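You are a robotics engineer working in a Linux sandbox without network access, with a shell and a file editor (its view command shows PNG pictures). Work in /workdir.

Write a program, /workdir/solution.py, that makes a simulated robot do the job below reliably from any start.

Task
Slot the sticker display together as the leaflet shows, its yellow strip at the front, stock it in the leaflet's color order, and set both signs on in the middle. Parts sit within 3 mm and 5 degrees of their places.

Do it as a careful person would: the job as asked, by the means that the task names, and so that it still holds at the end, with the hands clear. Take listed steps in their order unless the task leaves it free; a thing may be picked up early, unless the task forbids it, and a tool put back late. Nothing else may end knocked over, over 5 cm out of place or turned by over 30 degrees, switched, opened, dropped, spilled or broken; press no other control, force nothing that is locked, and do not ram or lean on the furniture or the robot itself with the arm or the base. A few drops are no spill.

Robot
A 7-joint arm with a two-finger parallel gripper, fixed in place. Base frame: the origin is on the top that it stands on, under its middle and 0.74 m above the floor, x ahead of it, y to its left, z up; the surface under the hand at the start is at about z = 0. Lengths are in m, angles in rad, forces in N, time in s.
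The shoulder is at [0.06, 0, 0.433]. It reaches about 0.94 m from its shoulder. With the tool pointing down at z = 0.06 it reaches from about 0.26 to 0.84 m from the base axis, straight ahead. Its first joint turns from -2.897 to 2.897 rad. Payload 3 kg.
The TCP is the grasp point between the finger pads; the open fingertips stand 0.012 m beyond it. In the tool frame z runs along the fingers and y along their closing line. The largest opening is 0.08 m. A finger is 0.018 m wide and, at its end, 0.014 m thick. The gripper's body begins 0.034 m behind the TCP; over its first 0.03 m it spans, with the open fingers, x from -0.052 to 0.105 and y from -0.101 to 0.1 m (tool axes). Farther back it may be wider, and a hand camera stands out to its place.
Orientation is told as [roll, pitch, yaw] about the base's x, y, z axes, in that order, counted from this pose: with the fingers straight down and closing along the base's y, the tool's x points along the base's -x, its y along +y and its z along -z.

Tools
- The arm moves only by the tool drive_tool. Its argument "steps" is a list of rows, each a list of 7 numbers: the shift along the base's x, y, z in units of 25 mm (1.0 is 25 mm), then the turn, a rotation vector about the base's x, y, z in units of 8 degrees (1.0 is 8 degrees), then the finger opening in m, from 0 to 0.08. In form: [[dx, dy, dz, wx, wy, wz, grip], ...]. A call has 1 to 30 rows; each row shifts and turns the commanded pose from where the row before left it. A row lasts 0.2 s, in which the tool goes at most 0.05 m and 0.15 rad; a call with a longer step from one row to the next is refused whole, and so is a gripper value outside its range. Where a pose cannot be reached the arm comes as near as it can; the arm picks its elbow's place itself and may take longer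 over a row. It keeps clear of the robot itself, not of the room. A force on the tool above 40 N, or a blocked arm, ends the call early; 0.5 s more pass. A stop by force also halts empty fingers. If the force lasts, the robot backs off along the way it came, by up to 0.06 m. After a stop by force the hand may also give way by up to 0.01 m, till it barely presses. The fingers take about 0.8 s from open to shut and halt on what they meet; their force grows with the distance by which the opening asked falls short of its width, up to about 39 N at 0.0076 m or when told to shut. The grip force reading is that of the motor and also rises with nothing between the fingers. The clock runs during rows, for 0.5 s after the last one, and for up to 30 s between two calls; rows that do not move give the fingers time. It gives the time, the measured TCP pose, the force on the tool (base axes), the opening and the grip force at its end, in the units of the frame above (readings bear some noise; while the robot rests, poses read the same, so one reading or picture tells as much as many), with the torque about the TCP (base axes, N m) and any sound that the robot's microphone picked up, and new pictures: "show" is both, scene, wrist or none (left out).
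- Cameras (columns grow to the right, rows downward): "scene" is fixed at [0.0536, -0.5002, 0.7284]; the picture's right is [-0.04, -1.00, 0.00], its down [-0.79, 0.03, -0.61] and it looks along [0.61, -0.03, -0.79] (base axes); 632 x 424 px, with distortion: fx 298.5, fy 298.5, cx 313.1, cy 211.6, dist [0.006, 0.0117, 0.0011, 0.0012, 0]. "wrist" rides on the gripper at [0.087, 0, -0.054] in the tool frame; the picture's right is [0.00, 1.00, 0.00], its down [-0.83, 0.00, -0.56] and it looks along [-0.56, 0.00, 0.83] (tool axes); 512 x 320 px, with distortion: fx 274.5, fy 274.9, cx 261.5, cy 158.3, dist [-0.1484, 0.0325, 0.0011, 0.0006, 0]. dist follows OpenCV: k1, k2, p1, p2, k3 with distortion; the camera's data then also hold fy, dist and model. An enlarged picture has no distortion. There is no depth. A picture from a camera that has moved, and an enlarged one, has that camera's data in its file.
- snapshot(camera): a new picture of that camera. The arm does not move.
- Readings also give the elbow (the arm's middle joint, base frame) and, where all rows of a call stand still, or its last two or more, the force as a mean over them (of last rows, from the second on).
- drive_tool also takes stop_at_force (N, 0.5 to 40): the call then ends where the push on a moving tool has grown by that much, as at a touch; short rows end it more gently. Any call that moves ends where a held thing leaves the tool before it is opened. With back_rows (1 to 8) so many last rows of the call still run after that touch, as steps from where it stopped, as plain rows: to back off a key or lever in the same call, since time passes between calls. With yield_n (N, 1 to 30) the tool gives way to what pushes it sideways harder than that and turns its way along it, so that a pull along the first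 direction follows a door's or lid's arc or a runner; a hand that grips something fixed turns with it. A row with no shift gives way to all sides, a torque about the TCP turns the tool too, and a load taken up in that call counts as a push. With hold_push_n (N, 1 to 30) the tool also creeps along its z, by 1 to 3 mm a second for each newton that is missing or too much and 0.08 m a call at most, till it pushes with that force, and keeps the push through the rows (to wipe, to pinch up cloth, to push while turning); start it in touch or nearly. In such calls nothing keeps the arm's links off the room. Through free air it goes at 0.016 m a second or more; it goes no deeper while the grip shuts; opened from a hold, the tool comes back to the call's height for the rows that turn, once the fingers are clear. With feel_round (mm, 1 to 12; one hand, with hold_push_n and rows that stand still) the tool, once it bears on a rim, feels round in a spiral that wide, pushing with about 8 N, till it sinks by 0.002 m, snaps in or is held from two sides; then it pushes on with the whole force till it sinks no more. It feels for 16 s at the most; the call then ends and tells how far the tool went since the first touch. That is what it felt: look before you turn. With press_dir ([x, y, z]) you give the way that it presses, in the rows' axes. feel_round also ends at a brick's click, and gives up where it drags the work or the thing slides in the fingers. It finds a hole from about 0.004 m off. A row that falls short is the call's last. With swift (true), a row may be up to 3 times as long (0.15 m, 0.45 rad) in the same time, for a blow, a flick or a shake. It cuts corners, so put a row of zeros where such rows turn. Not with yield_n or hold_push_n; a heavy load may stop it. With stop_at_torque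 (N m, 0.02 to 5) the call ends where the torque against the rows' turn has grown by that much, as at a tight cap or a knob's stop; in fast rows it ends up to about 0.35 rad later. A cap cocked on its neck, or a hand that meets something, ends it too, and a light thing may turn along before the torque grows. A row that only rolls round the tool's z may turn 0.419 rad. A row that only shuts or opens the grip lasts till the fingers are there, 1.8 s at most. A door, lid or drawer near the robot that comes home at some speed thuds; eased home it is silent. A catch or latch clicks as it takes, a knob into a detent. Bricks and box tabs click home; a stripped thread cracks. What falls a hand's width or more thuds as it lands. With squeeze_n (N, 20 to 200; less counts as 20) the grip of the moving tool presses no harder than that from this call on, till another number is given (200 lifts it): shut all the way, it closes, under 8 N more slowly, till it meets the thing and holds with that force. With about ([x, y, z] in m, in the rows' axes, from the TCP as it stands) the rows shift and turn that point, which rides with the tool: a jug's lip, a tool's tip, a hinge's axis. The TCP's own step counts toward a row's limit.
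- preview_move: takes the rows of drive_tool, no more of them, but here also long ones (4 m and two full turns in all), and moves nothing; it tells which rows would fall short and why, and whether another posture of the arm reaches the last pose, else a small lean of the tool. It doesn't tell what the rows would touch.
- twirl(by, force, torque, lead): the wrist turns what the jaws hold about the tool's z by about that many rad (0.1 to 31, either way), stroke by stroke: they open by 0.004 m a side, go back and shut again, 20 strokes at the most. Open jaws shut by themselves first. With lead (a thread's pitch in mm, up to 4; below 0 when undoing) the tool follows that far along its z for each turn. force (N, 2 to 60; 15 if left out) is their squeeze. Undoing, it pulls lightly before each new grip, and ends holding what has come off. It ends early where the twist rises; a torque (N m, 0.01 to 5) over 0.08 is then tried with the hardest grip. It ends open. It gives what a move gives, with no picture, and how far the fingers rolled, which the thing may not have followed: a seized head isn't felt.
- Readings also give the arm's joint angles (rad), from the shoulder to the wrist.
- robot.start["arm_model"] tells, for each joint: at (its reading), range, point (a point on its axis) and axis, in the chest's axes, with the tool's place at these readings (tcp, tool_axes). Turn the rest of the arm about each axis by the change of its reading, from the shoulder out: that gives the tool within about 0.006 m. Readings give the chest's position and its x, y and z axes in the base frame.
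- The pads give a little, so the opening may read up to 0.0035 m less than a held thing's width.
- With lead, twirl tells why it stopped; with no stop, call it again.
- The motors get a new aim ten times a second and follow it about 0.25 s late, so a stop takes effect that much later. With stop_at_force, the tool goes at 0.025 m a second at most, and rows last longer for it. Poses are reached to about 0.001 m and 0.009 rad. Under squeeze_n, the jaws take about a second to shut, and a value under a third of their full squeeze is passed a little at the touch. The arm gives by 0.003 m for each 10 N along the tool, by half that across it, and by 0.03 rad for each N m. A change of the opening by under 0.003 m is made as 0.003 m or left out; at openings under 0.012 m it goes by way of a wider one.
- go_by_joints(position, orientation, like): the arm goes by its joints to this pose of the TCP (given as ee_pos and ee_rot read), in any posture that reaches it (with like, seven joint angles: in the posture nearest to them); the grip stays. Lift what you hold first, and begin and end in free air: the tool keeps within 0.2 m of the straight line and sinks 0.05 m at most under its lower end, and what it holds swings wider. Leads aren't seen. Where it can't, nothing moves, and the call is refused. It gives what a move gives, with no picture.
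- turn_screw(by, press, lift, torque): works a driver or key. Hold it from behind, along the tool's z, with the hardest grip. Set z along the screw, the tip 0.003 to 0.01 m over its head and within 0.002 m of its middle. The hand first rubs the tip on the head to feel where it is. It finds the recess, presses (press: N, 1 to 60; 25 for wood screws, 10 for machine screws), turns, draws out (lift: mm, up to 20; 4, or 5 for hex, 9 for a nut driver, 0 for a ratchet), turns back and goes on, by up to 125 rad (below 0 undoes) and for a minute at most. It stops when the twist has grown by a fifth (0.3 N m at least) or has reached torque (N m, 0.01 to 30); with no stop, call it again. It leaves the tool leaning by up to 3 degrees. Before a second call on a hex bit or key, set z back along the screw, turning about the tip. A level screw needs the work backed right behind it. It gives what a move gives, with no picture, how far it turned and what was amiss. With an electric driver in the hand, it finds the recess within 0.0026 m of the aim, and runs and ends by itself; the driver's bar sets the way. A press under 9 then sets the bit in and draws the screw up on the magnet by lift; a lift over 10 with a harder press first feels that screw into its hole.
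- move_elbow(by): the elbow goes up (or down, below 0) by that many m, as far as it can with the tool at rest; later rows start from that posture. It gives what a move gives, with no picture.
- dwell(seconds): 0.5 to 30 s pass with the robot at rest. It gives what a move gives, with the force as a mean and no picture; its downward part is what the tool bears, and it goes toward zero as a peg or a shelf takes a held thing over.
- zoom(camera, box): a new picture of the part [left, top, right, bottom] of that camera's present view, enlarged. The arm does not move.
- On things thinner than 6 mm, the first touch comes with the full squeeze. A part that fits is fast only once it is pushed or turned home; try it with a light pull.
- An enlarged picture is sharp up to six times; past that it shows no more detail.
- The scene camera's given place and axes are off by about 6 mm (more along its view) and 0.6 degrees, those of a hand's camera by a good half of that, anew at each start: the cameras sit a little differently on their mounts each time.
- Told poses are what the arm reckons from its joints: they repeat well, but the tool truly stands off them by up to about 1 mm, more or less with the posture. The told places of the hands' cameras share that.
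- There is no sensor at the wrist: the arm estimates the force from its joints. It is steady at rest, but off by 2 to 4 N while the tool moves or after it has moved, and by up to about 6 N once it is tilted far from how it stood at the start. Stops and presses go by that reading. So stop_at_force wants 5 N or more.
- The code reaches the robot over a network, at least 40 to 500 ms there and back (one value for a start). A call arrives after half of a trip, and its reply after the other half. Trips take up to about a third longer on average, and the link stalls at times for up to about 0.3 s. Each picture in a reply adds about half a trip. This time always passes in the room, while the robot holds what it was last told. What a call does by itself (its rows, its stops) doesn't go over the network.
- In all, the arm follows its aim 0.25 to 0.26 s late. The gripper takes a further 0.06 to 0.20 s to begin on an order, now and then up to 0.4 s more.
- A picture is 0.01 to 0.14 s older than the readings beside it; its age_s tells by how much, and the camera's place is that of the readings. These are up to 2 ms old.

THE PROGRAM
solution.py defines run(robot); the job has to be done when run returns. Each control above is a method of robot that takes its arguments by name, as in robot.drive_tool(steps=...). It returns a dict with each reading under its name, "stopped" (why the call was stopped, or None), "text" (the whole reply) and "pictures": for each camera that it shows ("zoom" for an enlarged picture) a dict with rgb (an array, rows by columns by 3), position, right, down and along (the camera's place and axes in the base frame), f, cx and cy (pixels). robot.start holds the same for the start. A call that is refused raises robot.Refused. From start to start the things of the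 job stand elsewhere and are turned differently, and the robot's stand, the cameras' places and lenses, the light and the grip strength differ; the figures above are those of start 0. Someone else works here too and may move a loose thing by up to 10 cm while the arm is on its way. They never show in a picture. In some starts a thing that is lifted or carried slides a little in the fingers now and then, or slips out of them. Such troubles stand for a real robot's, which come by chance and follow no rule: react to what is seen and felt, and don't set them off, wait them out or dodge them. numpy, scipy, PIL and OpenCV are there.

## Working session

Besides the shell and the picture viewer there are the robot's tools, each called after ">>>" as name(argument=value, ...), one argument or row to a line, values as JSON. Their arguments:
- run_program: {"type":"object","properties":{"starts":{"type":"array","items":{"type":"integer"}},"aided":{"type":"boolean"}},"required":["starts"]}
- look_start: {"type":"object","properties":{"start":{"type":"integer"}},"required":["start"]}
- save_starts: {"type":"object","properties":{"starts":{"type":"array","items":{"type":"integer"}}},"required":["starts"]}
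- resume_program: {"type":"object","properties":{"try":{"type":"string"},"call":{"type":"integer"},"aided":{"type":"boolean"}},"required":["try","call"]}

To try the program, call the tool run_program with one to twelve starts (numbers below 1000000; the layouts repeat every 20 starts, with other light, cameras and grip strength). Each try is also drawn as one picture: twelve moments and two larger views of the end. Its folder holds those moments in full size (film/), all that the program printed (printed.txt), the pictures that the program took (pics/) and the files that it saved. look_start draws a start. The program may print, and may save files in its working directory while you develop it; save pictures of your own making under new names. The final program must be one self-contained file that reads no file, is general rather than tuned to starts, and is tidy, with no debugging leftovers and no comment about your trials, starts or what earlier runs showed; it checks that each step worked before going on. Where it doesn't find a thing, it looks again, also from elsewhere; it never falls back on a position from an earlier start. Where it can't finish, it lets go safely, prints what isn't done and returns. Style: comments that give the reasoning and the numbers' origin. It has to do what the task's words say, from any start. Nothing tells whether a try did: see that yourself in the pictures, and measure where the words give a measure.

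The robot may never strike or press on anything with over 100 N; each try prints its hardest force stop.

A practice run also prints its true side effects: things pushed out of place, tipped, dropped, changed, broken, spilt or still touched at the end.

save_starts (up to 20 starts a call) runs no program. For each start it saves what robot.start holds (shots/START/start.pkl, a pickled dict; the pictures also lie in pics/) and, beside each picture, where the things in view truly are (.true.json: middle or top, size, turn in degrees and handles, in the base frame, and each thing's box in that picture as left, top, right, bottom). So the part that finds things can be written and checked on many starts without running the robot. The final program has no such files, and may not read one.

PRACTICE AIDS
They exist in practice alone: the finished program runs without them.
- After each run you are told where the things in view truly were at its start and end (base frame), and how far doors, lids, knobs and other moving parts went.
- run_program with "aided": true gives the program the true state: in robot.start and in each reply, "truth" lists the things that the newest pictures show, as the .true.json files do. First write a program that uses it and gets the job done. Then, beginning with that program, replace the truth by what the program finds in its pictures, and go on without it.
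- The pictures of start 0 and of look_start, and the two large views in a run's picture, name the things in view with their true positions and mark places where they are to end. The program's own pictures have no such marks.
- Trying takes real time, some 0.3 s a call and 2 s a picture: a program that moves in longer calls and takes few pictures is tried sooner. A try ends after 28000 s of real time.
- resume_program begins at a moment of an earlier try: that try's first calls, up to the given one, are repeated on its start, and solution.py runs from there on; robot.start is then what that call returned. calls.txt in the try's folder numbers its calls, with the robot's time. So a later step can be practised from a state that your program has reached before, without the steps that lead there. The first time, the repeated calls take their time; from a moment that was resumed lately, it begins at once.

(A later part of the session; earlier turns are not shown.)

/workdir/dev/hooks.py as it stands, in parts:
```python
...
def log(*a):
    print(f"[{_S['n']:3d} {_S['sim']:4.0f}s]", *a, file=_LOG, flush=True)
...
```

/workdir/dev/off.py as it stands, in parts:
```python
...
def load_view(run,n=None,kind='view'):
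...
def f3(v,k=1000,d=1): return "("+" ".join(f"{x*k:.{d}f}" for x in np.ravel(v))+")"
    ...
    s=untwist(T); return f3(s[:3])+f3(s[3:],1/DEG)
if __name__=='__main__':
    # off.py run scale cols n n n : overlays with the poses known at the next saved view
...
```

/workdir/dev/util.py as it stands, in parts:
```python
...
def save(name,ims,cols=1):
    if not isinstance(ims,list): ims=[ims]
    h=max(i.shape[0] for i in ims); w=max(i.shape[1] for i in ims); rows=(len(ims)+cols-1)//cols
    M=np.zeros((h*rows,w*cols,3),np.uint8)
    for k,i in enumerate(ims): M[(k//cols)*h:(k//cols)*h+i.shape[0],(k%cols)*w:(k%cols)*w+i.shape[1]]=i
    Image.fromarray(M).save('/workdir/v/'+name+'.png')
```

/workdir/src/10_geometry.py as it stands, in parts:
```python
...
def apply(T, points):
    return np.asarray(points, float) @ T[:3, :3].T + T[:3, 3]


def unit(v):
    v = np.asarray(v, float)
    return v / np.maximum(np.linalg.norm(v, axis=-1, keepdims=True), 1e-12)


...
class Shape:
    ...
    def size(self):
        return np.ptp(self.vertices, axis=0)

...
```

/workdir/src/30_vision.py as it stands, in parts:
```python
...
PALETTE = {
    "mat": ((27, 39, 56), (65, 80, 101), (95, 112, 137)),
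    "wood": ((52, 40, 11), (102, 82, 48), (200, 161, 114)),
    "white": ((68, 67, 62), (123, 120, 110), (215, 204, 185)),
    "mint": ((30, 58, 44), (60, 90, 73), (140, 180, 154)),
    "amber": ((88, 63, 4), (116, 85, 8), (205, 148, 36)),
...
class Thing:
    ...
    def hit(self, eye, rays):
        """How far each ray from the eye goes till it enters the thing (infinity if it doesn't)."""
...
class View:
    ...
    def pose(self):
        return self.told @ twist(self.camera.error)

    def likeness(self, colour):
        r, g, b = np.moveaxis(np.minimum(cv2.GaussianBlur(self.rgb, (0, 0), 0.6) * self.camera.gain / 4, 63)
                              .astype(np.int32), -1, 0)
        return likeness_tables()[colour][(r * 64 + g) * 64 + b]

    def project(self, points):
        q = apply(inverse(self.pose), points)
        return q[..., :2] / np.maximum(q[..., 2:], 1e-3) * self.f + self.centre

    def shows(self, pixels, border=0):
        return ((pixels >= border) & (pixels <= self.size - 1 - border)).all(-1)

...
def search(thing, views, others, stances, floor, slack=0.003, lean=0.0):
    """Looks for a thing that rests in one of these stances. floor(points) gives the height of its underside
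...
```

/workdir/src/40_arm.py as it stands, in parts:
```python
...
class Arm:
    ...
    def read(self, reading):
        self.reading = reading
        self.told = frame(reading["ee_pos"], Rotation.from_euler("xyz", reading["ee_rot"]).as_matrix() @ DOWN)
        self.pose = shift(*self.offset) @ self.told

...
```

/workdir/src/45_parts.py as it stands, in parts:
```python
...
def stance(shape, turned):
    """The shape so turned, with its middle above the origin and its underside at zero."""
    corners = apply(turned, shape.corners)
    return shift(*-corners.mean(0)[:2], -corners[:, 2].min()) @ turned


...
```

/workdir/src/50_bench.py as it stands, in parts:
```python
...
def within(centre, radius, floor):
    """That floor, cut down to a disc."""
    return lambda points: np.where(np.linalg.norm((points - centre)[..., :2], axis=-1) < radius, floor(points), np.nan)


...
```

View /workdir/v/a.png

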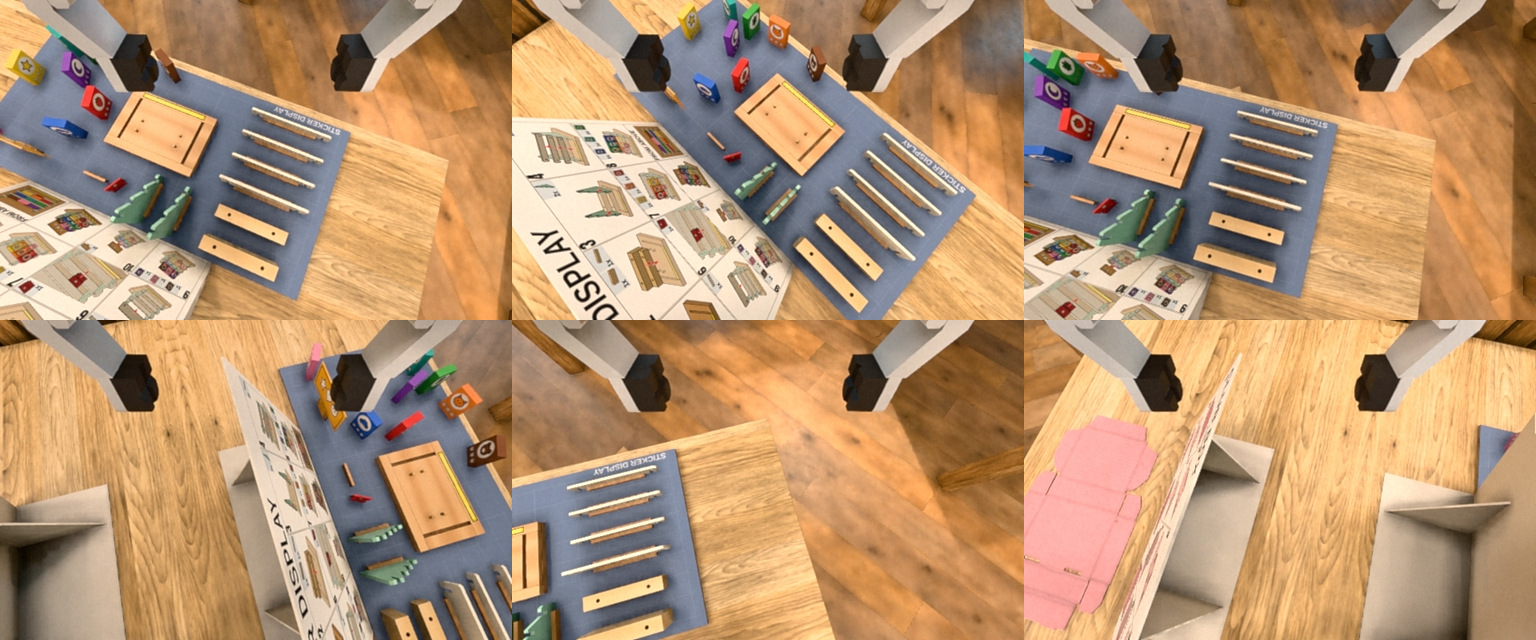

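```bash
cd /workdir && cat > /tmp/a.py <<'E'
exec(open('/workdir/dev/off.py').read().split("if __name__")[0])
job,view=load_view('018_start41',5)
print(job.camera.gain)
ims=[]
for c in ('wood','orange','yellow','mat','white','amber'):
    ims.append(np.ascontiguousarray(np.repeat((view.likeness(c)*255).astype(np.uint8)[::-1,::-1,None],3,2)))
    cv2.putText(ims[-1],c,(4,14),0,0.5,(255,0,255),1)
save('a',ims,3)
r=view.rgb[::-1,::-1]
for p in ((290,120),(300,100),(250,60),(450,290),(330,260)):
    print(p,r[p[1]-2:p[1]+3,p[0]-2:p[0]+3].mean((0,1)).round(), (r[p[1]-2:p[1]+3,p[0]-2:p[0]+3].mean((0,1))*job.camera.gain).round())
print(search(job.base, [view], [], [stance(job.base.shape, np.eye(4))], within(np.zeros(3), 0.95, lambda points: 0.008), 0.008))
E
python /tmp/a.py
```

```text
[0.87326982 1.01103468 1.1156955 ]
(290, 120) [253. 182. 117.] [221. 184. 130.]
(300, 100) [126. 120. 123.] [110. 121. 138.]
(250, 60) [131. 139. 159.] [114. 141. 177.]
(450, 290) [249. 197. 128.] [217. 199. 143.]
(330, 260) [71. 76. 87.] [62. 76. 97.]
(np.float64(1.6142835868835759), array([[ 7.08050622e-01, -7.06161018e-01, -9.65588949e-04,
         6.25709195e-01],
       [ 7.06161630e-01,  7.08050417e-01,  5.99182454e-04,
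        -5.71338248e-02],
       [ 2.60566366e-04, -1.10611338e-03,  9.99999354e-01,
         2.60175448e-02],
       [ 0.00000000e+00,  0.00000000e+00,  0.00000000e+00,
         1.00000000e+00]]))
```

View /workdir/v/a.png

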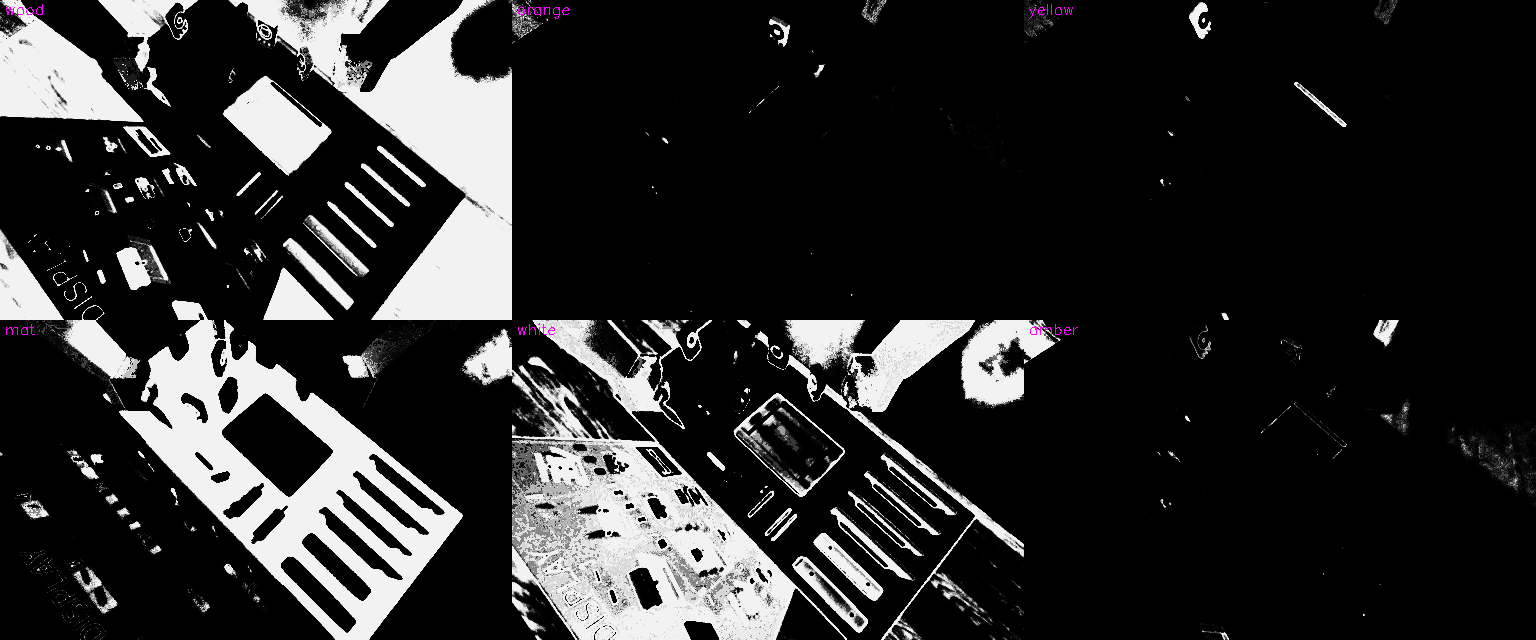

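```bash
cd /workdir && cat > /tmp/a.py <<'E'
exec(open('/workdir/dev/off.py').read().split("if __name__")[0])
ims=[]
for n in (3,5,7,9):
    job,view=load_view('018_start41',n)
    mat = view.likeness("mat") > 0.5
    gain = PALETTE["mat"][1] / np.median(view.rgb[mat], axis=0)
    job.camera.gain = gain / gain.mean()
    m,p=search(job.base, [view], [], [stance(job.base.shape, np.eye(4))], within(np.zeros(3), 0.95, lambda points: 0.008), 0.008)
    print(n,job.camera.gain,np.median(view.rgb[mat], axis=0),m,p is not None and f3(p[:3,3]))
    for c in ('wood','white'):
        ims.append(np.ascontiguousarray(np.repeat((view.likeness(c)*255).astype(np.uint8)[::-1,::-1,None],3,2)))
        cv2.putText(ims[-1],c,(4,14),0,0.5,(255,0,255),1)
save('a',ims[:6],2)
E
python /tmp/a.py
```

```text
3 [0.87326982 1.01103468 1.1156955 ] [111. 118. 135.] 1.0103650494250296 (254.6 -323.4 15.4)
5 [0.84715843 1.00731224 1.14552932] [114. 118. 131.] 1.0880225004176003 (342.4 -406.9 24.7)
7 [0.85654443 0.9996805  1.14377507] [110. 116. 128.] 1.0901947449162586 (332.2 -441.2 28.4)
9 [0.85654443 0.9996805  1.14377507] [110. 116. 128.] 1.0958629163802989 (306.2 274.8 24.5)
```

View /workdir/v/a.png

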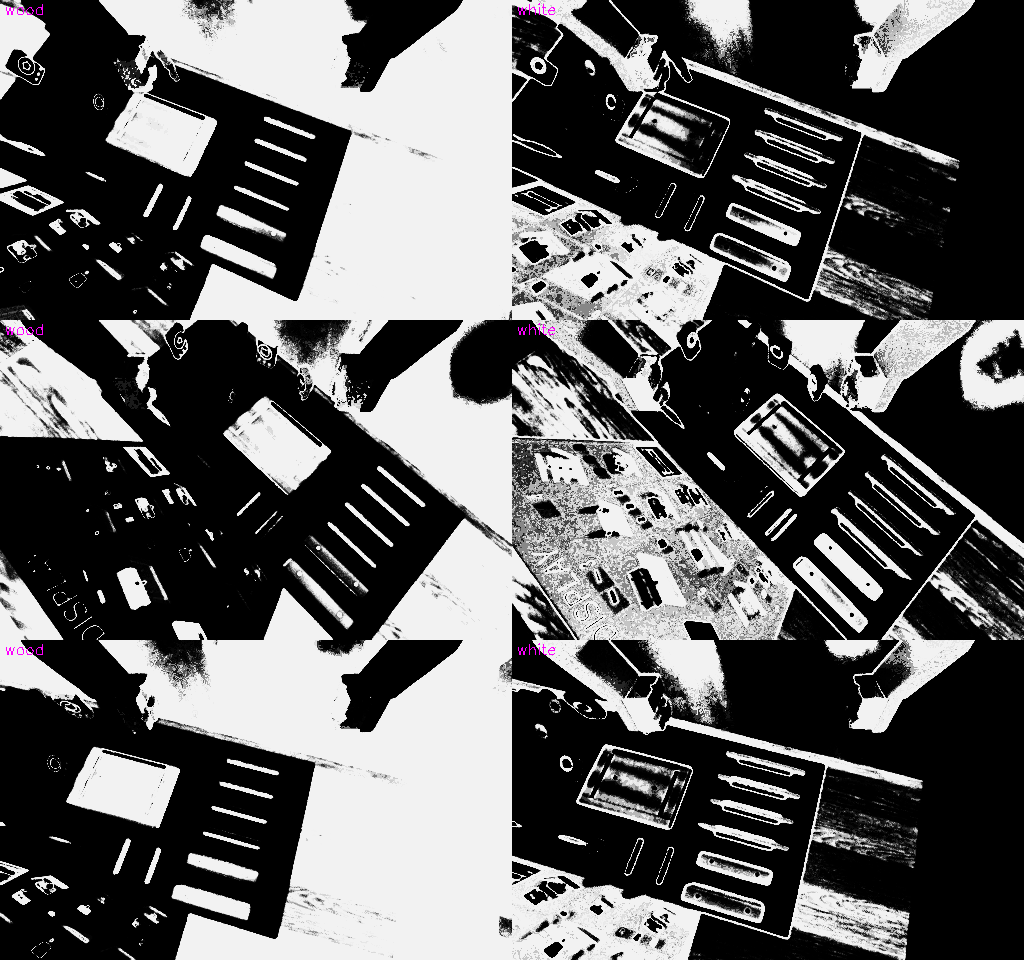

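```bash
cd /workdir; grep -v "track\|display" runs/018_start51/log.txt | cut -c1-190 | tail -n +14 | head -70
```

```text
[ 40  110s]   seek yellow box True (718.5 -210.7 39.8)  TRUE-est (-1 0 1) tilt 0/0 yaw -0
[ 42  114s]   LOST yellow box
[ 42  114s]   seek yellow box False False 
[ 44  118s]   seek yellow box True (718.0 -210.6 42.1)  TRUE-est (-0 -0 -1) tilt 0/0 yaw -0
[ 46  122s]   LOST yellow box
[ 46  122s]   seek yellow box False False 
[ 48  126s]   seek yellow box True (718.3 -210.8 39.5)  TRUE-est (-0 0 2) tilt 0/0 yaw -0
[ 54  137s]   took low step (0 0 21) w 24 open 32 gap 23.2 lean 0 roll 0 price 0.47 r 0.44  TRUE-est (-3 -0 -4) tilt 0/0 yaw 0
[ 56  140s]   held merit 0.98 (21.7 -0.3 -1.5)(-0.2 -3.8 -0.5) gap 23.2  TRUE-est (-24 0 -1) tilt 0/4 yaw 0
[ 58  143s]   lower h=13.9 off (-0.3 -0.1) F (1 1 -1) 
[ 59  145s]   lower h=13.7 off (1.2 0.1) F (0 2 0) 
[ 60  146s]   lower h=13.4 off (-0.1 0.5) F (2 1 1) 
[ 61  148s]   lower h=12.6 off (-0.3 -0.1) F (2 -0 -1) 
[ 62  149s]   lower h=11.9 off (0.0 -0.9) F (3 -0 1) 
[ 63  151s]   lower h=12.2 off (0.1 0.5) F (1 -1 -0) 
[ 64  152s]   lower h=11.9 off (-0.2 -0.0) F (1 1 2) 
[ 65  154s]   lower h=11.8 off (-0.6 -0.4) F (2 0 1) 
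[ 66  155s]   lower h=11.9 off (0.7 0.6) F (2 -1 -0) 
[ 67  157s]   lower h=11.6 off (-0.4 -0.3) F (1 2 0) 
[ 69  158s]   held merit 1.06 (-0.2 0.1 -0.5)(0.0 -0.1 0.1) gap 23.4  TRUE-est (-23 -0 -1) tilt 1/0 yaw -0
[ 71  161s]   lower h=11.0 off (0.3 0.3) F (-1 -0 1) 
[ 72  162s]   lower h=11.0 off (0.2 -1.1) F (1 1 0) 
[ 73  164s]   lower h=10.9 off (0.2 0.5) F (2 -0 1) 
[ 74  165s]   lower h=10.6 off (-0.7 -0.3) F (1 1 2) 
[ 75  167s]   lower h=10.7 off (-0.2 0.8) F (2 0 1) 
[ 76  168s]   lower h=10.3 off (0.4 -0.3) F (1 1 1) 
[ 77  170s]   lower h=10.4 off (0.4 -0.0) F (1 -0 1) 
[ 78  172s]   lower h=10.2 off (-0.2 -0.5) F (0 1 0) 
[ 79  173s]   lower h=10.0 off (0.1 0.3) F (-0 -0 1) 
[ 80  174s]   lower h=9.8 off (0.1 0.1) F (-0 1 1) 
[ 82  176s]   held merit 1.19 (-0.2 0.1 0.3)(0.0 0.2 0.2) gap 23.4  TRUE-est (-24 -1 1) tilt 1/0 yaw -0
[ 84  178s]   lower h=10.0 off (0.0 -0.1) F (-1 1 1) 
[ 85  180s]   lower h=9.8 off (0.1 -0.1) F (0 2 1) 
[ 86  181s]   lower h=9.3 off (0.1 0.4) F (1 1 1) 
[ 87  183s]   lower h=9.1 off (-0.3 -0.8) F (2 1 1) 
[ 88  184s]   lower h=8.9 off (0.3 -0.1) F (-1 1 2) 
[ 89  186s]   lower h=8.5 off (-0.5 0.5) F (1 -0 -0) 
[ 90  187s]   lower h=8.6 off (0.2 -0.2) F (0 -1 -0) 
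[ 91  189s]   lower h=8.5 off (-0.3 -0.0) F (1 -0 2) 
[ 92  190s]   lower h=8.3 off (0.7 0.5) F (1 -0 -0) 
[ 93  192s]   lower h=8.2 off (-0.6 -0.5) F (2 1 0) 
[ 93  192s] TROUBLE in insert : the low step does not go in
[ 93  192s]   RECOVER low step
[ 98  203s] LOW STEP real 813 cpu 61
[104  212s]   took low step (-15 0 21) w 24 open 35 gap 23.4 lean 0 roll 0 price 0.46 r 0.79  TRUE-est (-21 -12 2) tilt 0/0 yaw -0
[106  215s]   held merit 1.19 (-12.6 -0.1 2.0)(0.3 -0.9 0.0) gap 23.4  TRUE-est (-12 0 0) tilt 0/1 yaw -0
[108  218s]   lower h=10.0 off (0.5 -0.5) F (2 1 0) 
[109  220s]   lower h=9.6 off (-0.8 0.6) F (0 2 -1) 
[110  221s]   lower h=9.6 off (0.8 -0.7) F (1 -0 -2) 
[111  223s]   lower h=9.6 off (-0.3 0.2) F (2 -1 0) 
[112  224s]   lower h=9.7 off (0.1 0.1) F (2 -1 -1) 
[113  226s]   lower h=9.7 off (-0.3 -0.3) F (3 -0 1) 
[114  227s]   lower h=9.8 off (0.4 0.3) F (0 2 2) 
[115  229s]   lower h=9.7 off (0.1 -0.3) F (2 1 -1) 
[116  230s]   lower h=9.9 off (0.1 0.0) F (1 -2 -0) 
[117  232s]   lower h=9.7 off (-0.7 -0.1) F (4 -0 2) 
[119  233s]   held merit 1.18 (-0.2 -0.0 0.3)(-0.0 0.1 -0.0) gap 23.4  TRUE-est (-12 -1 -0) tilt 1/0 yaw 0
[121  236s]   lower h=10.0 off (-0.2 0.1) F (1 -1 0) 
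[122  237s]   lower h=10.0 off (0.1 -0.1) F (1 0 2) 
[123  239s]   lower h=9.8 off (0.5 0.7) F (1 1 1) 
[124  240s]   lower h=9.9 off (-0.4 -0.3) F (1 1 0) 
[125  242s]   lower h=10.0 off (0.3 -0.4) F (3 1 -1) 
[126  243s]   lower h=10.0 off (-0.6 0.0) F (1 1 0) 
[127  245s]   lower h=9.8 off (0.4 0.3) F (2 -0 0) 
[128  246s]   lower h=9.9 off (0.0 -0.7) F (1 0 0) 
[129  248s]   lower h=9.9 off (0.8 0.9) F (1 0 -2) 
[130  249s]   lower h=10.0 off (-0.6 -0.6) F (1 0 0) 
[132  251s]   held merit 1.21 (-1.5 0.0 0.1)(0.0 0.1 -0.0) gap 23.4  TRUE-est (-8 -0 0) tilt 1/0 yaw -0
[134  253s]   lower h=10.0 off (-0.5 -0.0) F (0 -0 2) 
[135  255s]   lower h=9.9 off (0.4 0.3) F (0 -0 0) 
```

```bash
cd /workdir && grep -n -i "brown\|orange" runs/018_start55/log.txt | cut -c1-190 | head -40; cat runs/018_start55/printed.txt; grep -i -A8 "small sign" runs/018_start42/log.txt | cut -c1-190 | head -20
```

```text
55:[156  288s] ORANGE BOX real 1119 cpu 41
56:[162  304s]   took orange box (0 0 63) w 17 open 24 gap 16.4 lean 0 roll 0 price 1.03 r 0.59  TRUE-est (120 -1 1) tilt 0/0 yaw 25
59:[169  315s]   inspect orange box ok 1 merit 1.38 0.5 mm 0.7 deg (0.5 -0.3 0.1)  TRUE-est (82 -114 -18) tilt 0/0 yaw -37
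65:[180  354s]   track brown box False merit -0.02 (0.0 -0.0 0.0)(0.0 0.0 -0.0) 
66:[180  354s]   LOST brown box
67:[180  354s]   seek brown box False False 
71:[185  368s]   seek brown box False False 
72:[187  375s]   seek brown box True (537.7 169.9 59.1) 
102:[252  501s] BROWN BOX real 1987 cpu 86
103:[252  501s] TROUBLE in plan : there is no way to grip the brown box
105:[254  506s] BROWN BOX real 2001 cpu 88
106:[254  506s] TROUBLE in plan : there is no way to grip the brown box
108:[256  509s] BROWN BOX real 2012 cpu 89
109:[256  509s] TROUBLE in plan : there is no way to grip the brown box
111:[258  512s] BROWN BOX real 2021 cpu 91
112:[258  512s] TROUBLE in plan : there is no way to grip the brown box
138:[303  595s]   inspect orange box ok 2 merit 1.48 1.6 mm 0.5 deg (1.7 -0.0 0.2)  TRUE-est (81 -114 -17) tilt 0/1 yaw -37
146:[303  595s] BROWN BOX real 2397 cpu 104
147:[303  595s] TROUBLE in plan : there is no way to grip the brown box
149:[305  601s] BROWN BOX real 2411 cpu 105
150:[305  601s] TROUBLE in plan : there is no way to grip the brown box
152:[307  604s] BROWN BOX real 2421 cpu 106
153:[307  604s] TROUBLE in plan : there is no way to grip the brown box
155:[309  608s] BROWN BOX real 2430 cpu 108
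156:[309  608s] TROUBLE in plan : there is no way to grip the brown box
The brown box was given up: there is no way to grip the brown box.
The brown box was given up: there is no way to grip the brown box.
Not in place: brown box.
[142  319s] SMALL SIGN real 1211 cpu 42
[142  319s] TROUBLE in plan : there is no way to grip the small sign
[142  319s]   RECOVER None
[144  326s] SMALL SIGN real 1231 cpu 45
[144  326s] TROUBLE in plan : there is no way to grip the small sign
[144  326s]   RECOVER None
[146  331s] SMALL SIGN real 1242 cpu 48
[146  331s] TROUBLE in plan : there is no way to grip the small sign
[146  331s]   RECOVER None
[148  335s] SMALL SIGN real 1252 cpu 50
[148  335s] TROUBLE in plan : there is no way to grip the small sign
[148  335s]   RECOVER None
[150  340s] YELLOW BOX real 1264 cpu 52
[156  352s]   took yellow box (0 0 63) w 46 open 64 gap 45.0 lean 0 roll 0 price 0.29 r 0.77  TRUE-est (-2 -1 -1) tilt 0/0 yaw -0
[158  356s]   held merit 1.47 (1.3 0.0 -0.2)(0.0 -0.1 -0.0) gap 45.0  TRUE-est (-2 -1 -0) tilt 0/0 yaw 0
[160  363s]   lower h=-0.4 off (0.1 0.1) F (-1 0 1) 
[163  367s]   inspect yellow box ok 1 merit 1.56 0.8 mm 0.4 deg (-0.2 -0.8 -0.4)  TRUE-est (-2 -1 -0) tilt 0/0 yaw -0
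[163  367s] ORANGE BOX real 1365 cpu 55
[169  381s]   took orange box (0 0 63) w 17 open 35 gap 16.4 lean 0 roll 0 price 0.39 r 0.82  TRUE-est (-2 -1 -1) tilt 0/0 yaw -0
--
```

```bash
cd /workdir && head -14 runs/018_start51/log.txt | cut -c1-170; grep -v "lower\|track" runs/018_start51/log.txt | cut -c1-170 | tail -n +28 | head -50; python dev/off.py 018_start51 1 3 3 5 50 56 69 106
```

```text
[ 26   84s] LOW STEP real 262 cpu 50
[ 30   92s] TROUBLE in move : the arm was stopped on its way (stopped in row 3: the force on the tool changed by as much as was asked; the commanded pose now lies on the 
[ 30   92s]   RECOVER None
[ 32   96s] LOW STEP real 312 cpu 51
[ 34   98s]   track low step False merit 0.61 (-0.0 -0.0 0.0)(0.0 -0.0 0.0)  TRUE-est (-59 -12 -0) tilt 0/0 yaw 1
[ 34   98s]   LOST low step
[ 34   98s]   strayed? rear rail
[ 34   98s]   seek rear rail False False  TRUE-est (-2 -0 -5) tilt 0/0 yaw 0
[ 34   98s]   track yellow box False merit 0.67 (0.0 0.0 0.0)(0.0 0.0 -0.0)  TRUE-est (0 0 0) tilt 0/0 yaw -1
[ 34   98s]   LOST yellow box
[ 34   98s]   seek low step True (344.6 -278.3 24.3)  TRUE-est (-6 -1 -3) tilt 0/0 yaw 0
[ 34   98s]   seek yellow box False False 
[ 36  102s]   seek yellow box True (718.2 -210.4 41.2)  TRUE-est (-1 -0 -0) tilt 0/0 yaw -0
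[ 38  106s]   track low step True merit 1.67 (-3.5 -0.4 0.1)(0.0 -0.0 0.1)  TRUE-est (-2 -0 -3) tilt 0/0 yaw 0
[104  212s]   took low step (-15 0 21) w 24 open 35 gap 23.4 lean 0 roll 0 price 0.46 r 0.79  TRUE-est (-21 -12 2) tilt 0/0 yaw -0
[106  215s]   held merit 1.19 (-12.6 -0.1 2.0)(0.3 -0.9 0.0) gap 23.4  TRUE-est (-12 0 0) tilt 0/1 yaw -0
[119  233s]   held merit 1.18 (-0.2 -0.0 0.3)(-0.0 0.1 -0.0) gap 23.4  TRUE-est (-12 -1 -0) tilt 1/0 yaw 0
[132  251s]   held merit 1.21 (-1.5 0.0 0.1)(0.0 0.1 -0.0) gap 23.4  TRUE-est (-8 -0 0) tilt 1/0 yaw -0
[143  267s] TROUBLE in insert : the low step does not go in
[143  267s]   RECOVER low step
[148  277s] LOW STEP real 1191 cpu 64
[154  286s]   took low step (0 0 21) w 24 open 39 gap 23.4 lean 0 roll 0 price 0.02 r 0.64  TRUE-est (-1 -0 1) tilt 3/0 yaw 0
[156  288s]   held merit 1.49 (-0.2 -0.1 0.2)(-0.2 -2.6 0.2) gap 23.4  TRUE-est (-0 -0 0) tilt 3/2 yaw -0
[161  294s]   inspect low step ok 1 merit 1.42 0.7 mm 0.2 deg (-0.2 -0.7 0.1)  TRUE-est (-1 -0 -0) tilt 0/0 yaw 0
[161  294s] HIGH STEP real 1254 cpu 65
[167  305s]   took high step (0 0 45) w 24 open 36 gap 23.5 lean 1 roll 0 price 0.05 r 0.38  TRUE-est (-1 -0 -1) tilt 0/0 yaw 0
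[169  308s]   held merit 1.26 (0.1 -0.0 -0.5)(-0.1 0.2 0.1) gap 23.5  TRUE-est (-0 0 0) tilt 1/1 yaw -0
[174  315s]   inspect high step ok 1 merit 1.44 0.4 mm 0.2 deg (-0.2 -0.2 0.1)  TRUE-est (-0 -0 -0) tilt 0/0 yaw 0
[174  315s] LEFT SIDE real 1329 cpu 68
[180  327s]   took left side (22 0 76) w 6 open 17 gap 6.1 lean 0 roll 0 price 0.25 r 0.48  TRUE-est (-0 -1 -0) tilt 0/0 yaw 0
[182  329s]   held merit 1.72 (-0.2 -0.0 0.0)(-0.0 -0.0 -0.0) gap 6.1  TRUE-est (-0 -1 -0) tilt 0/0 yaw 0
[188  338s]   inspect left side ok 1 merit 1.76 0.5 mm 0.2 deg (-0.4 0.1 0.1)  TRUE-est (-0 -0 -0) tilt 0/0 yaw -0
[188  338s] RIGHT SIDE real 1458 cpu 69
[194  346s]   took right side (22 0 76) w 6 open 21 gap 6.1 lean 0 roll 0 price 0.09 r 0.45  TRUE-est (-1 -1 -1) tilt 0/0 yaw 0
[196  349s]   held merit 1.66 (-0.1 0.0 -0.1)(-0.0 0.1 0.0) gap 6.1  TRUE-est (-1 -1 -2) tilt 0/0 yaw 0
[197  349s]   display True share 0.77 (0.3 0.2 -0.4)(-0.0 0.0 0.1)
[205  363s]   held merit 1.57 (0.5 0.0 0.1)(-0.0 0.1 0.0) gap 6.1  TRUE-est (-1 -2 -0) tilt 1/0 yaw -0
[206  363s]   display True share 0.79 (-0.0 -0.1 -0.5)(-0.0 0.0 -0.0)
[214  377s]   held merit 1.61 (2.1 -0.0 4.0)(0.1 7.0 -0.1) gap 6.1  TRUE-est (0 0 -7) tilt 4/7 yaw 0
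[215  377s]   display True share 0.76 (-0.5 0.0 0.1)(-0.0 0.0 -0.0)
[221  389s] TROUBLE in insert : the right side does not go in
[221  389s]   RECOVER right side
[226  400s] RIGHT SIDE real 1898 cpu 72
[232  407s]   took right side (22 0 76) w 6 open 23 gap 5.6 lean 0 roll 0 price 0.09 r 0.58  TRUE-est (-0 4 -10) tilt 0/0 yaw 0
[234  410s]   held merit 1.21 (-0.0 0.1 0.1)(-0.1 -0.1 0.0) gap 5.6  TRUE-est (-1 3 -10) tilt 1/0 yaw -0
[235  410s]   display True share 0.73 (0.2 -0.1 0.0)(-0.0 0.0 0.1)
[243  423s]   held merit 1.29 (-0.7 -0.1 -0.0)(-0.1 -0.0 -0.0) gap 5.6  TRUE-est (-0 3 -11) tilt 2/0 yaw -0
[244  423s]   display True share 0.74 (0.1 0.3 -0.0)(-0.0 0.0 0.0)
[252  437s]   held merit 1.39 (-0.8 -0.0 -0.0)(-0.0 -0.1 -0.0) gap 5.8  TRUE-est (-1 3 -11) tilt 3/0 yaw -0
[253  437s]   display True share 0.74 (-0.3 -0.3 0.1)(-0.0 0.0 0.0)
[259  448s] TROUBLE in insert : the right side does not go in
[259  448s]   RECOVER right side
[264  459s] RIGHT SIDE real 2342 cpu 74
[270  466s]   took right side (22 0 76) w 6 open 21 gap 6.1 lean 0 roll 0 price 0.09 r 0.58  TRUE-est (-1 0 -9) tilt 0/0 yaw 0
[272  470s]   held merit 1.43 (-0.3 -0.0 0.1)(-0.0 -0.1 -0.0) gap 6.1  TRUE-est (-0 0 -9) tilt 0/0 yaw 0
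[273  470s]   display True share 0.73 (0.1 0.6 -0.0)(-0.0 0.0 0.2)
[281  484s]   held merit 1.55 (-0.5 -0.0 -0.2)(-0.0 0.1 -0.0) gap 6.1  TRUE-est (-0 -1 -8) tilt 0/0 yaw -0
[282  484s]   display True share 0.73 (-0.5 0.1 -0.0)(-0.0 0.0 0.0)
[290  498s]   held merit 1.54 (-0.8 -0.0 -0.5)(0.0 0.3 -0.0) gap 6.1  TRUE-est (-0 -1 -6) tilt 0/0 yaw 0
[291  498s]   display True share 0.75 (0.4 -0.1 0.1)(-0.0 -0.0 -0.1)
[297  509s] TROUBLE in insert : the right side does not go in
[297  509s]   RECOVER right side
[302  520s] RIGHT SIDE real 2736 cpu 77
[308  528s]   took right side (22 0 76) w 6 open 19 gap 6.1 lean 0 roll 0 price 0.09 r 0.58  TRUE-est (-1 -3 -6) tilt 0/0 yaw -0
```

View /workdir/v/a.png

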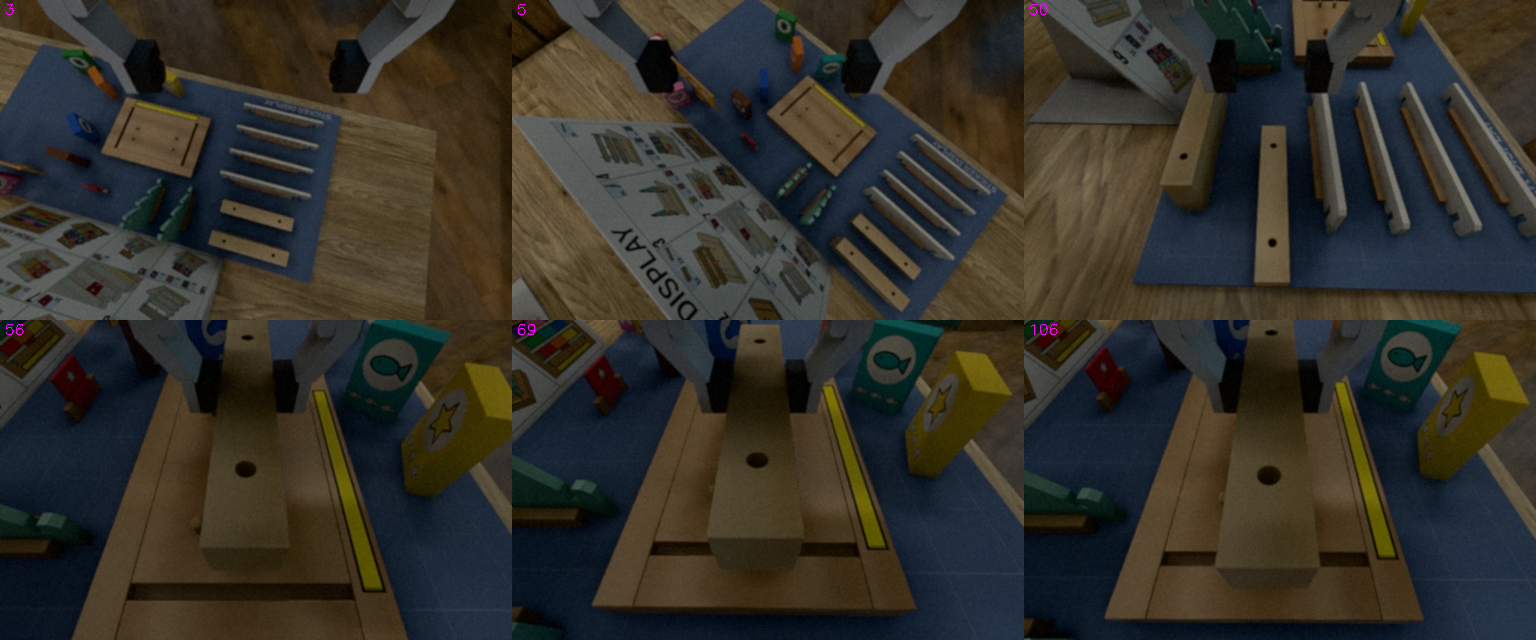

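```bash
cd /workdir; cat > dev/samples.py <<'E'
# colour samples of known things, per start
exec(open('/workdir/dev/off.py').read().split("if __name__")[0])
out={}
for d in sorted(glob.glob('/workdir/runs/018_start*')):
    run=os.path.basename(d); st=sorted(glob.glob(d+'/state*.pkl'))
    if not st: continue
    n0=int(st[0][-7:-4]); job0,_=load_view(run,n0,'state')
    vs=[int(f[-7:-4]) for f in sorted(glob.glob(d+'/view*.pkl'))]
    rows=[]
    for n in vs[:9]+vs[12::3]:
        job,view=load_view(run,n)
        if n<=n0:
            view.camera=job0.camera; job=job0
        things=job.things()
        im=cv2.GaussianBlur(view.rgb,(0,0),0.6)
        sm=cv2.GaussianBlur(view.rgb,(0,0),1.2)
        flat=(cv2.dilate(sm,np.ones((5,5)))-cv2.erode(sm,np.ones((5,5)))).max(2)/(sm.max(2)+20)
        for t in things+[job.mat]:
            if t is job.pedestal or t.name=='holder': continue
            P=apply(t.pose,t.shape.specks[:,0]); N=t.shape.specks[:,1]@t.pose[:3,:3].T; C=view.pose[:3,3]
            px=view.project(P); ray=unit(P-C)
            k=np.nonzero(view.shows(px,3)&((N*ray).sum(1)<-0.15)&(t.shape.paints!=''))[0]
            k=k[np.random.default_rng(0).permutation(len(k))[:150]]
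            for o in things+[view.hand]:
                if len(k): k=k[o.hit(C,ray[k])>np.linalg.norm(P[k]-C,axis=1)-0.001]
            x,y=np.round(px[k]).astype(int).T
            for i,xx,yy in zip(k,x,y):
                if flat[yy,xx]<0.15: rows.append((n,t.name,t.shape.paints[i],N[i,2],*im[yy,xx],xx/view.size[0],yy/view.size[1]))
    out[run]=dict(n=np.array([r[0] for r in rows]),name=np.array([r[1] for r in rows]),paint=np.array([r[2] for r in rows]),v=np.array([r[3:] for r in rows]),gain=job0.camera.gain,n0=n0)
    o=out[run]; m=lambda name,paint:np.median(o['v'][(o['name']==name)&(o['paint']==paint)&(o['n']<=n0)&((o['v'][:,0]>0.4))][:,1:4],axis=0).round()
    print(run,len(rows),'mat',m('mat','mat'),'base',m('base','wood'),'leaflet',m('leaflet','white'),'strip',m('base','yellow'),o['gain'].round(2))
pickle.dump(out,open('/workdir/dev/samples.pkl','wb'))
E
time python dev/samples.py 2>&1 | grep -v Warn
```

```text
018_start40 13807 mat [ 64.  82. 106.] base [167. 134.  93.] leaflet [149. 152. 148.] strip [185. 169.  15.] [1.03 1.   0.97]
018_start42 14720 mat [ 74.  96. 124.] base [189. 158. 115.] leaflet [160. 168. 162.] strip [214. 205.  75.] [1.05 0.98 0.97]
018_start43 12977 mat [ 62.  83. 114.] base [171. 137.  99.] leaflet [151. 156. 155.] strip [211. 193.  16.] [1.08 0.99 0.93]
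018_start45 14663 mat [56. 71. 94.] base [154. 121.  83.] leaflet [136. 136. 133.] strip [202. 183.  22.] [1.03 1.   0.97]
018_start47 15425 mat [56. 73. 92.] base [149. 120.  76.] leaflet [137. 143. 135.] strip [180. 167.   9.] [1.04 0.98 0.99]
018_start50 12753 mat [ 69.  88. 110.] base [167. 135.  88.] leaflet [153. 160. 153.] strip [227. 211.  19.] [1.   0.97 1.03]
018_start51 10972 mat [32. 44. 60.] base [93. 74. 50.] leaflet [80. 83. 81.] strip [115. 104.   7.] [1.08 0.99 0.92]
018_start53 13037 mat [ 68.  82. 103.] base [172. 132.  86.] leaflet [174. 167. 155.] strip [214. 191.  22.] [0.99 1.   1.01]
018_start54 14251 mat [ 88. 102. 123.] base [213. 164. 109.] leaflet [207. 198. 184.] strip [233. 208.  69.] [0.94 1.   1.06]
018_start55 15485 mat [ 97. 127. 162.] base [252. 208. 144.] leaflet [243. 248. 235.] strip [255. 255.  33.] [1.07 0.97 0.95]
018_start57 14040 mat [55. 70. 93.] base [163. 125.  84.] leaflet [147. 142. 133.] strip [205. 182.  13.] [1.04 1.   0.96]
real	5m33.946s
user	5m32.551s
sys	0m0.656s
```

```bash
cd /workdir && cat > dev/slides.py <<'E'
import sys,glob,re
for f in sorted(glob.glob(f'/workdir/runs/{sys.argv[1]}_start*/log.txt')):
    last=''
    for l in open(f):
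        if ' took ' in l: last=l.split('took ')[1].split('(')[0]
        if 'held merit' in l:
            g=[list(map(float,x.split())) for x in re.findall(r'\(([-\d. ]+)\)',l)]
            m=float(l.split('merit')[1].split()[0])
            if max(map(abs,g[0]))>2 or max(map(abs,g[1]))>1.5 or (len(g)>2 and max(map(abs,g[2]))>2.5 and 'small' not in last) or m<1.15:
                print(f.split('start')[1][:3].strip('/'),last,l.strip()[:150].replace('held merit ',''))
E
python dev/slides.py 018 | grep -v "^51"
```

```text
40 small sign  [181  396s]   1.50 (2.4 -0.1 0.2)(-0.2 -4.9 -0.1) gap 35.3
42 teal box  [212  476s]   1.70 (-0.0 -0.1 0.1)(-0.1 -0.0 -0.0) gap 16.4  TRUE-est (-3 0 0) tilt 1/0 yaw -0
43 small sign  [167  336s]   1.56 (1.7 0.0 0.5)(0.1 -3.5 -0.2) gap 35.4
45 blue box  [209  384s]   1.71 (2.5 0.1 -11.2)(0.1 -0.8 0.1) gap 16.0  TRUE-est (-3 0 2) tilt 1/1 yaw -0
45 pink box  [261  475s]   1.59 (0.4 0.0 0.1)(0.0 0.1 -0.0) gap 16.3  TRUE-est (-3 0 0) tilt 0/1 yaw -0
45 purple box  [286  523s]   1.81 (0.9 0.0 0.5)(-0.1 -0.1 -0.0) gap 16.3  TRUE-est (-3 1 1) tilt 0/0 yaw 0
47 orange box  [189  361s]   1.07 (0.2 0.0 0.0)(-0.0 -0.0 0.0) gap 16.9  TRUE-est (-1 0 -0) tilt 179/0 yaw 0
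50 header sign  [165  346s]   1.14 (0.2 -0.1 -0.0)(-0.0 0.1 -0.1) gap 2.6
53 yellow box  [153  311s]   1.51 (1.6 -0.1 -5.4)(-0.0 -0.4 -0.0) gap 44.8  TRUE-est (0 -2 1) tilt 0/0 yaw 0
54 red box  [203  393s]   1.68 (1.0 -0.1 -2.3)(-0.0 -1.0 0.3) gap 16.1  TRUE-est (1 1 1) tilt 1/1 yaw -0
54 purple box  [293  565s]   1.75 (3.2 0.0 -14.3)(-0.0 -2.4 -0.0) gap 15.7  TRUE-est (-1 1 3) tilt 1/3 yaw 0
55 orange box  [164  306s]   1.64 (0.3 0.1 -0.2)(0.0 0.4 0.0) gap 16.4  TRUE-est (85 -113 -91) tilt 0/0 yaw -38
57 teal box  [220  470s]   1.53 (0.2 0.0 0.2)(-0.1 0.1 0.1) gap 16.3  TRUE-est (-3 -0 2) tilt 0/0 yaw 1
```

```bash
cd /workdir && grep -i "orange" runs/018_start47/log.txt | cut -c1-190; ls runs/018_start47/film | head -20; ls runs/018_start47/view*.pkl | tr '\n' ' ' | sed 's/runs.018_start47.view//g; s/.pkl//g'
```

```text
[168  309s] ORANGE BOX real 1200 cpu 45
[174  323s]   took orange box (-17 0 58) w 17 open 35 gap 16.9 lean 30 roll 0 price 1.46 r 0.89  TRUE-est (-1 1 0) tilt 90/90 yaw 45
[181  341s] ORANGE BOX real 1305 cpu 47
[187  355s]   took orange box (-22 0 32) w 17 open 24 gap 16.9 lean 45 roll 0 price 2.49 r 0.55  TRUE-est (-1 0 1) tilt 90/90 yaw 34
[193  369s] ORANGE BOX real 1426 cpu 53
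[199  381s]   took orange box (0 0 63) w 17 open 35 gap 16.6 lean 0 roll 0 price 0.40 r 0.66  TRUE-est (-1 1 0) tilt 180/0 yaw -0
[207  394s]   inspect orange box ok 1 merit 1.56 1.3 mm 0.4 deg (-0.9 -0.5 -0.3)  TRUE-est (-1 1 0) tilt 180/0 yaw -0
[416  756s]   inspect orange box ok 2 merit 1.46 1.2 mm 0.3 deg (-1.0 -0.3 -0.2)  TRUE-est (-1 1 1) tilt 180/0 yaw -0
00_0s.png
01_26s.png
02_74s.png
03_101s.png
04_130s.png
05_186s.png
06_234s.png
07_330s.png
08_416s.png
09_517s.png
10_715s.png
11_764s.png
003 005 007 009 011 013 015 017 019 021 024 026 032 037 039 045 050 052 058 063 065 071 076 078 084 089 091 097 102 104 110 115 117 123 130 132 138 144 150 155 157 163 168 170 177 183 189 195 201 207 209 215 220 222 228 233 235 242 255 268 286 292 297 299 305 310 312 318 323 325 331 336 338 344 357 370 388 394 399 401 407 412 414 416 
```

```bash
cd /workdir && python dev/off.py 018_start47 1 3 170 177 183 189 195 201
```

```text
(no output)
```

View /workdir/v/a.png

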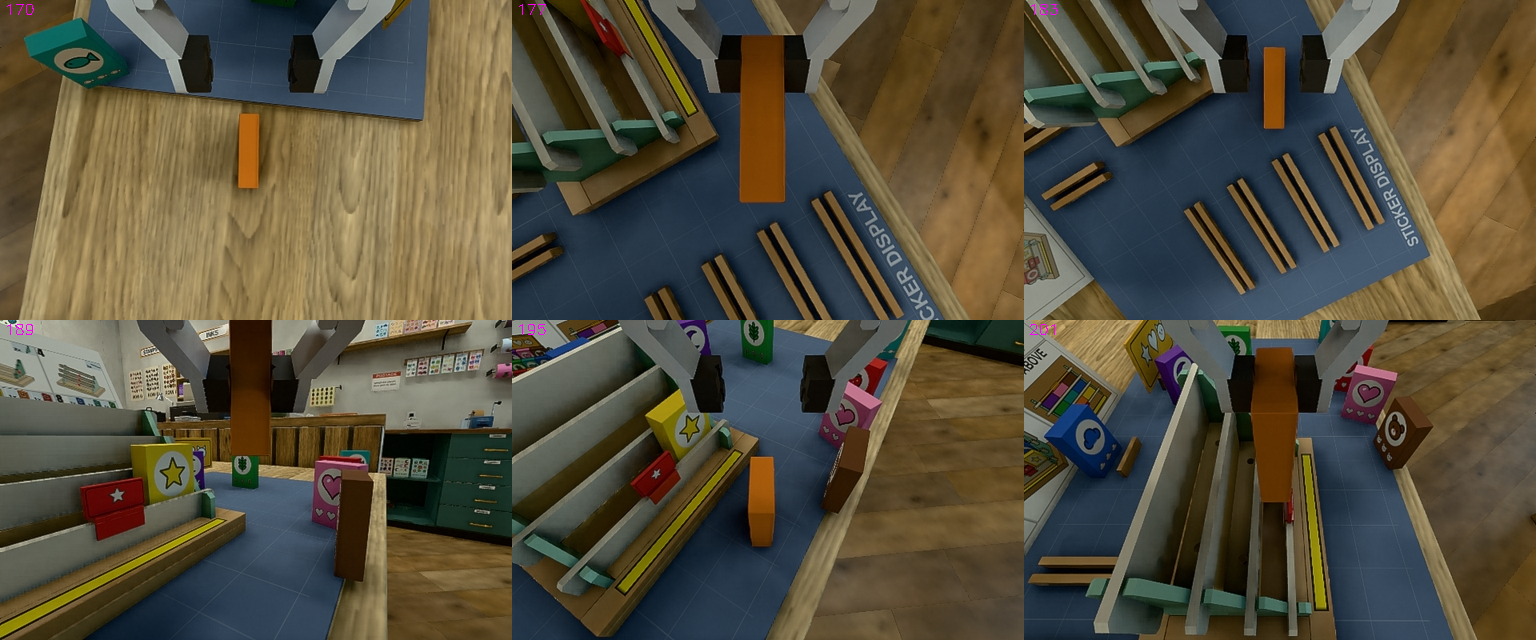

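```bash
cd /workdir
sed -n '/RIGHT SIDE/,$p' runs/018_start51/log.txt | cut -c1-150 | head -14; grep -h "inspect.*step\|inspect.*side" runs/018_start51/log.txt | cut -c1-150; python dev/off.py 018_start51 2 2 174 188 196 205
```

```text
[188  338s] RIGHT SIDE real 1458 cpu 69
[194  346s]   took right side (22 0 76) w 6 open 21 gap 6.1 lean 0 roll 0 price 0.09 r 0.45  TRUE-est (-1 -1 -1) tilt 0/0 yaw 0
[196  349s]   held merit 1.66 (-0.1 0.0 -0.1)(-0.0 0.1 0.0) gap 6.1  TRUE-est (-1 -1 -2) tilt 0/0 yaw 0
[197  349s]   display True share 0.77 (0.3 0.2 -0.4)(-0.0 0.0 0.1)
[198  354s]   lower h=8.9 off (-0.2 -0.7) F (-0 2 2) 
[199  355s]   lower h=8.7 off (-0.3 -0.6) F (0 1 1) 
[200  356s]   lower h=9.4 off (0.8 0.2) F (1 -1 -0) 
[201  358s]   lower h=8.1 off (-0.2 0.7) F (1 -0 1) 
[202  360s]   lower h=8.6 off (-1.4 -0.2) F (1 -1 0) 
[203  361s]   lower h=7.6 off (0.4 -1.2) F (2 1 2) 
[205  363s]   held merit 1.57 (0.5 0.0 0.1)(-0.0 0.1 0.0) gap 6.1  TRUE-est (-1 -2 -0) tilt 1/0 yaw -0
[206  363s]   display True share 0.79 (-0.0 -0.1 -0.5)(-0.0 0.0 -0.0)
[207  367s]   lower h=8.6 off (-0.6 0.0) F (1 0 1) 
[208  369s]   lower h=6.3 off (0.1 0.0) F (0 -0 -1) 
[161  294s]   inspect low step ok 1 merit 1.42 0.7 mm 0.2 deg (-0.2 -0.7 0.1)  TRUE-est (-1 -0 -0) tilt 0/0 yaw 0
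[174  315s]   inspect high step ok 1 merit 1.44 0.4 mm 0.2 deg (-0.2 -0.2 0.1)  TRUE-est (-0 -0 -0) tilt 0/0 yaw 0
[188  338s]   inspect left side ok 1 merit 1.76 0.5 mm 0.2 deg (-0.4 0.1 0.1)  TRUE-est (-0 -0 -0) tilt 0/0 yaw -0
```

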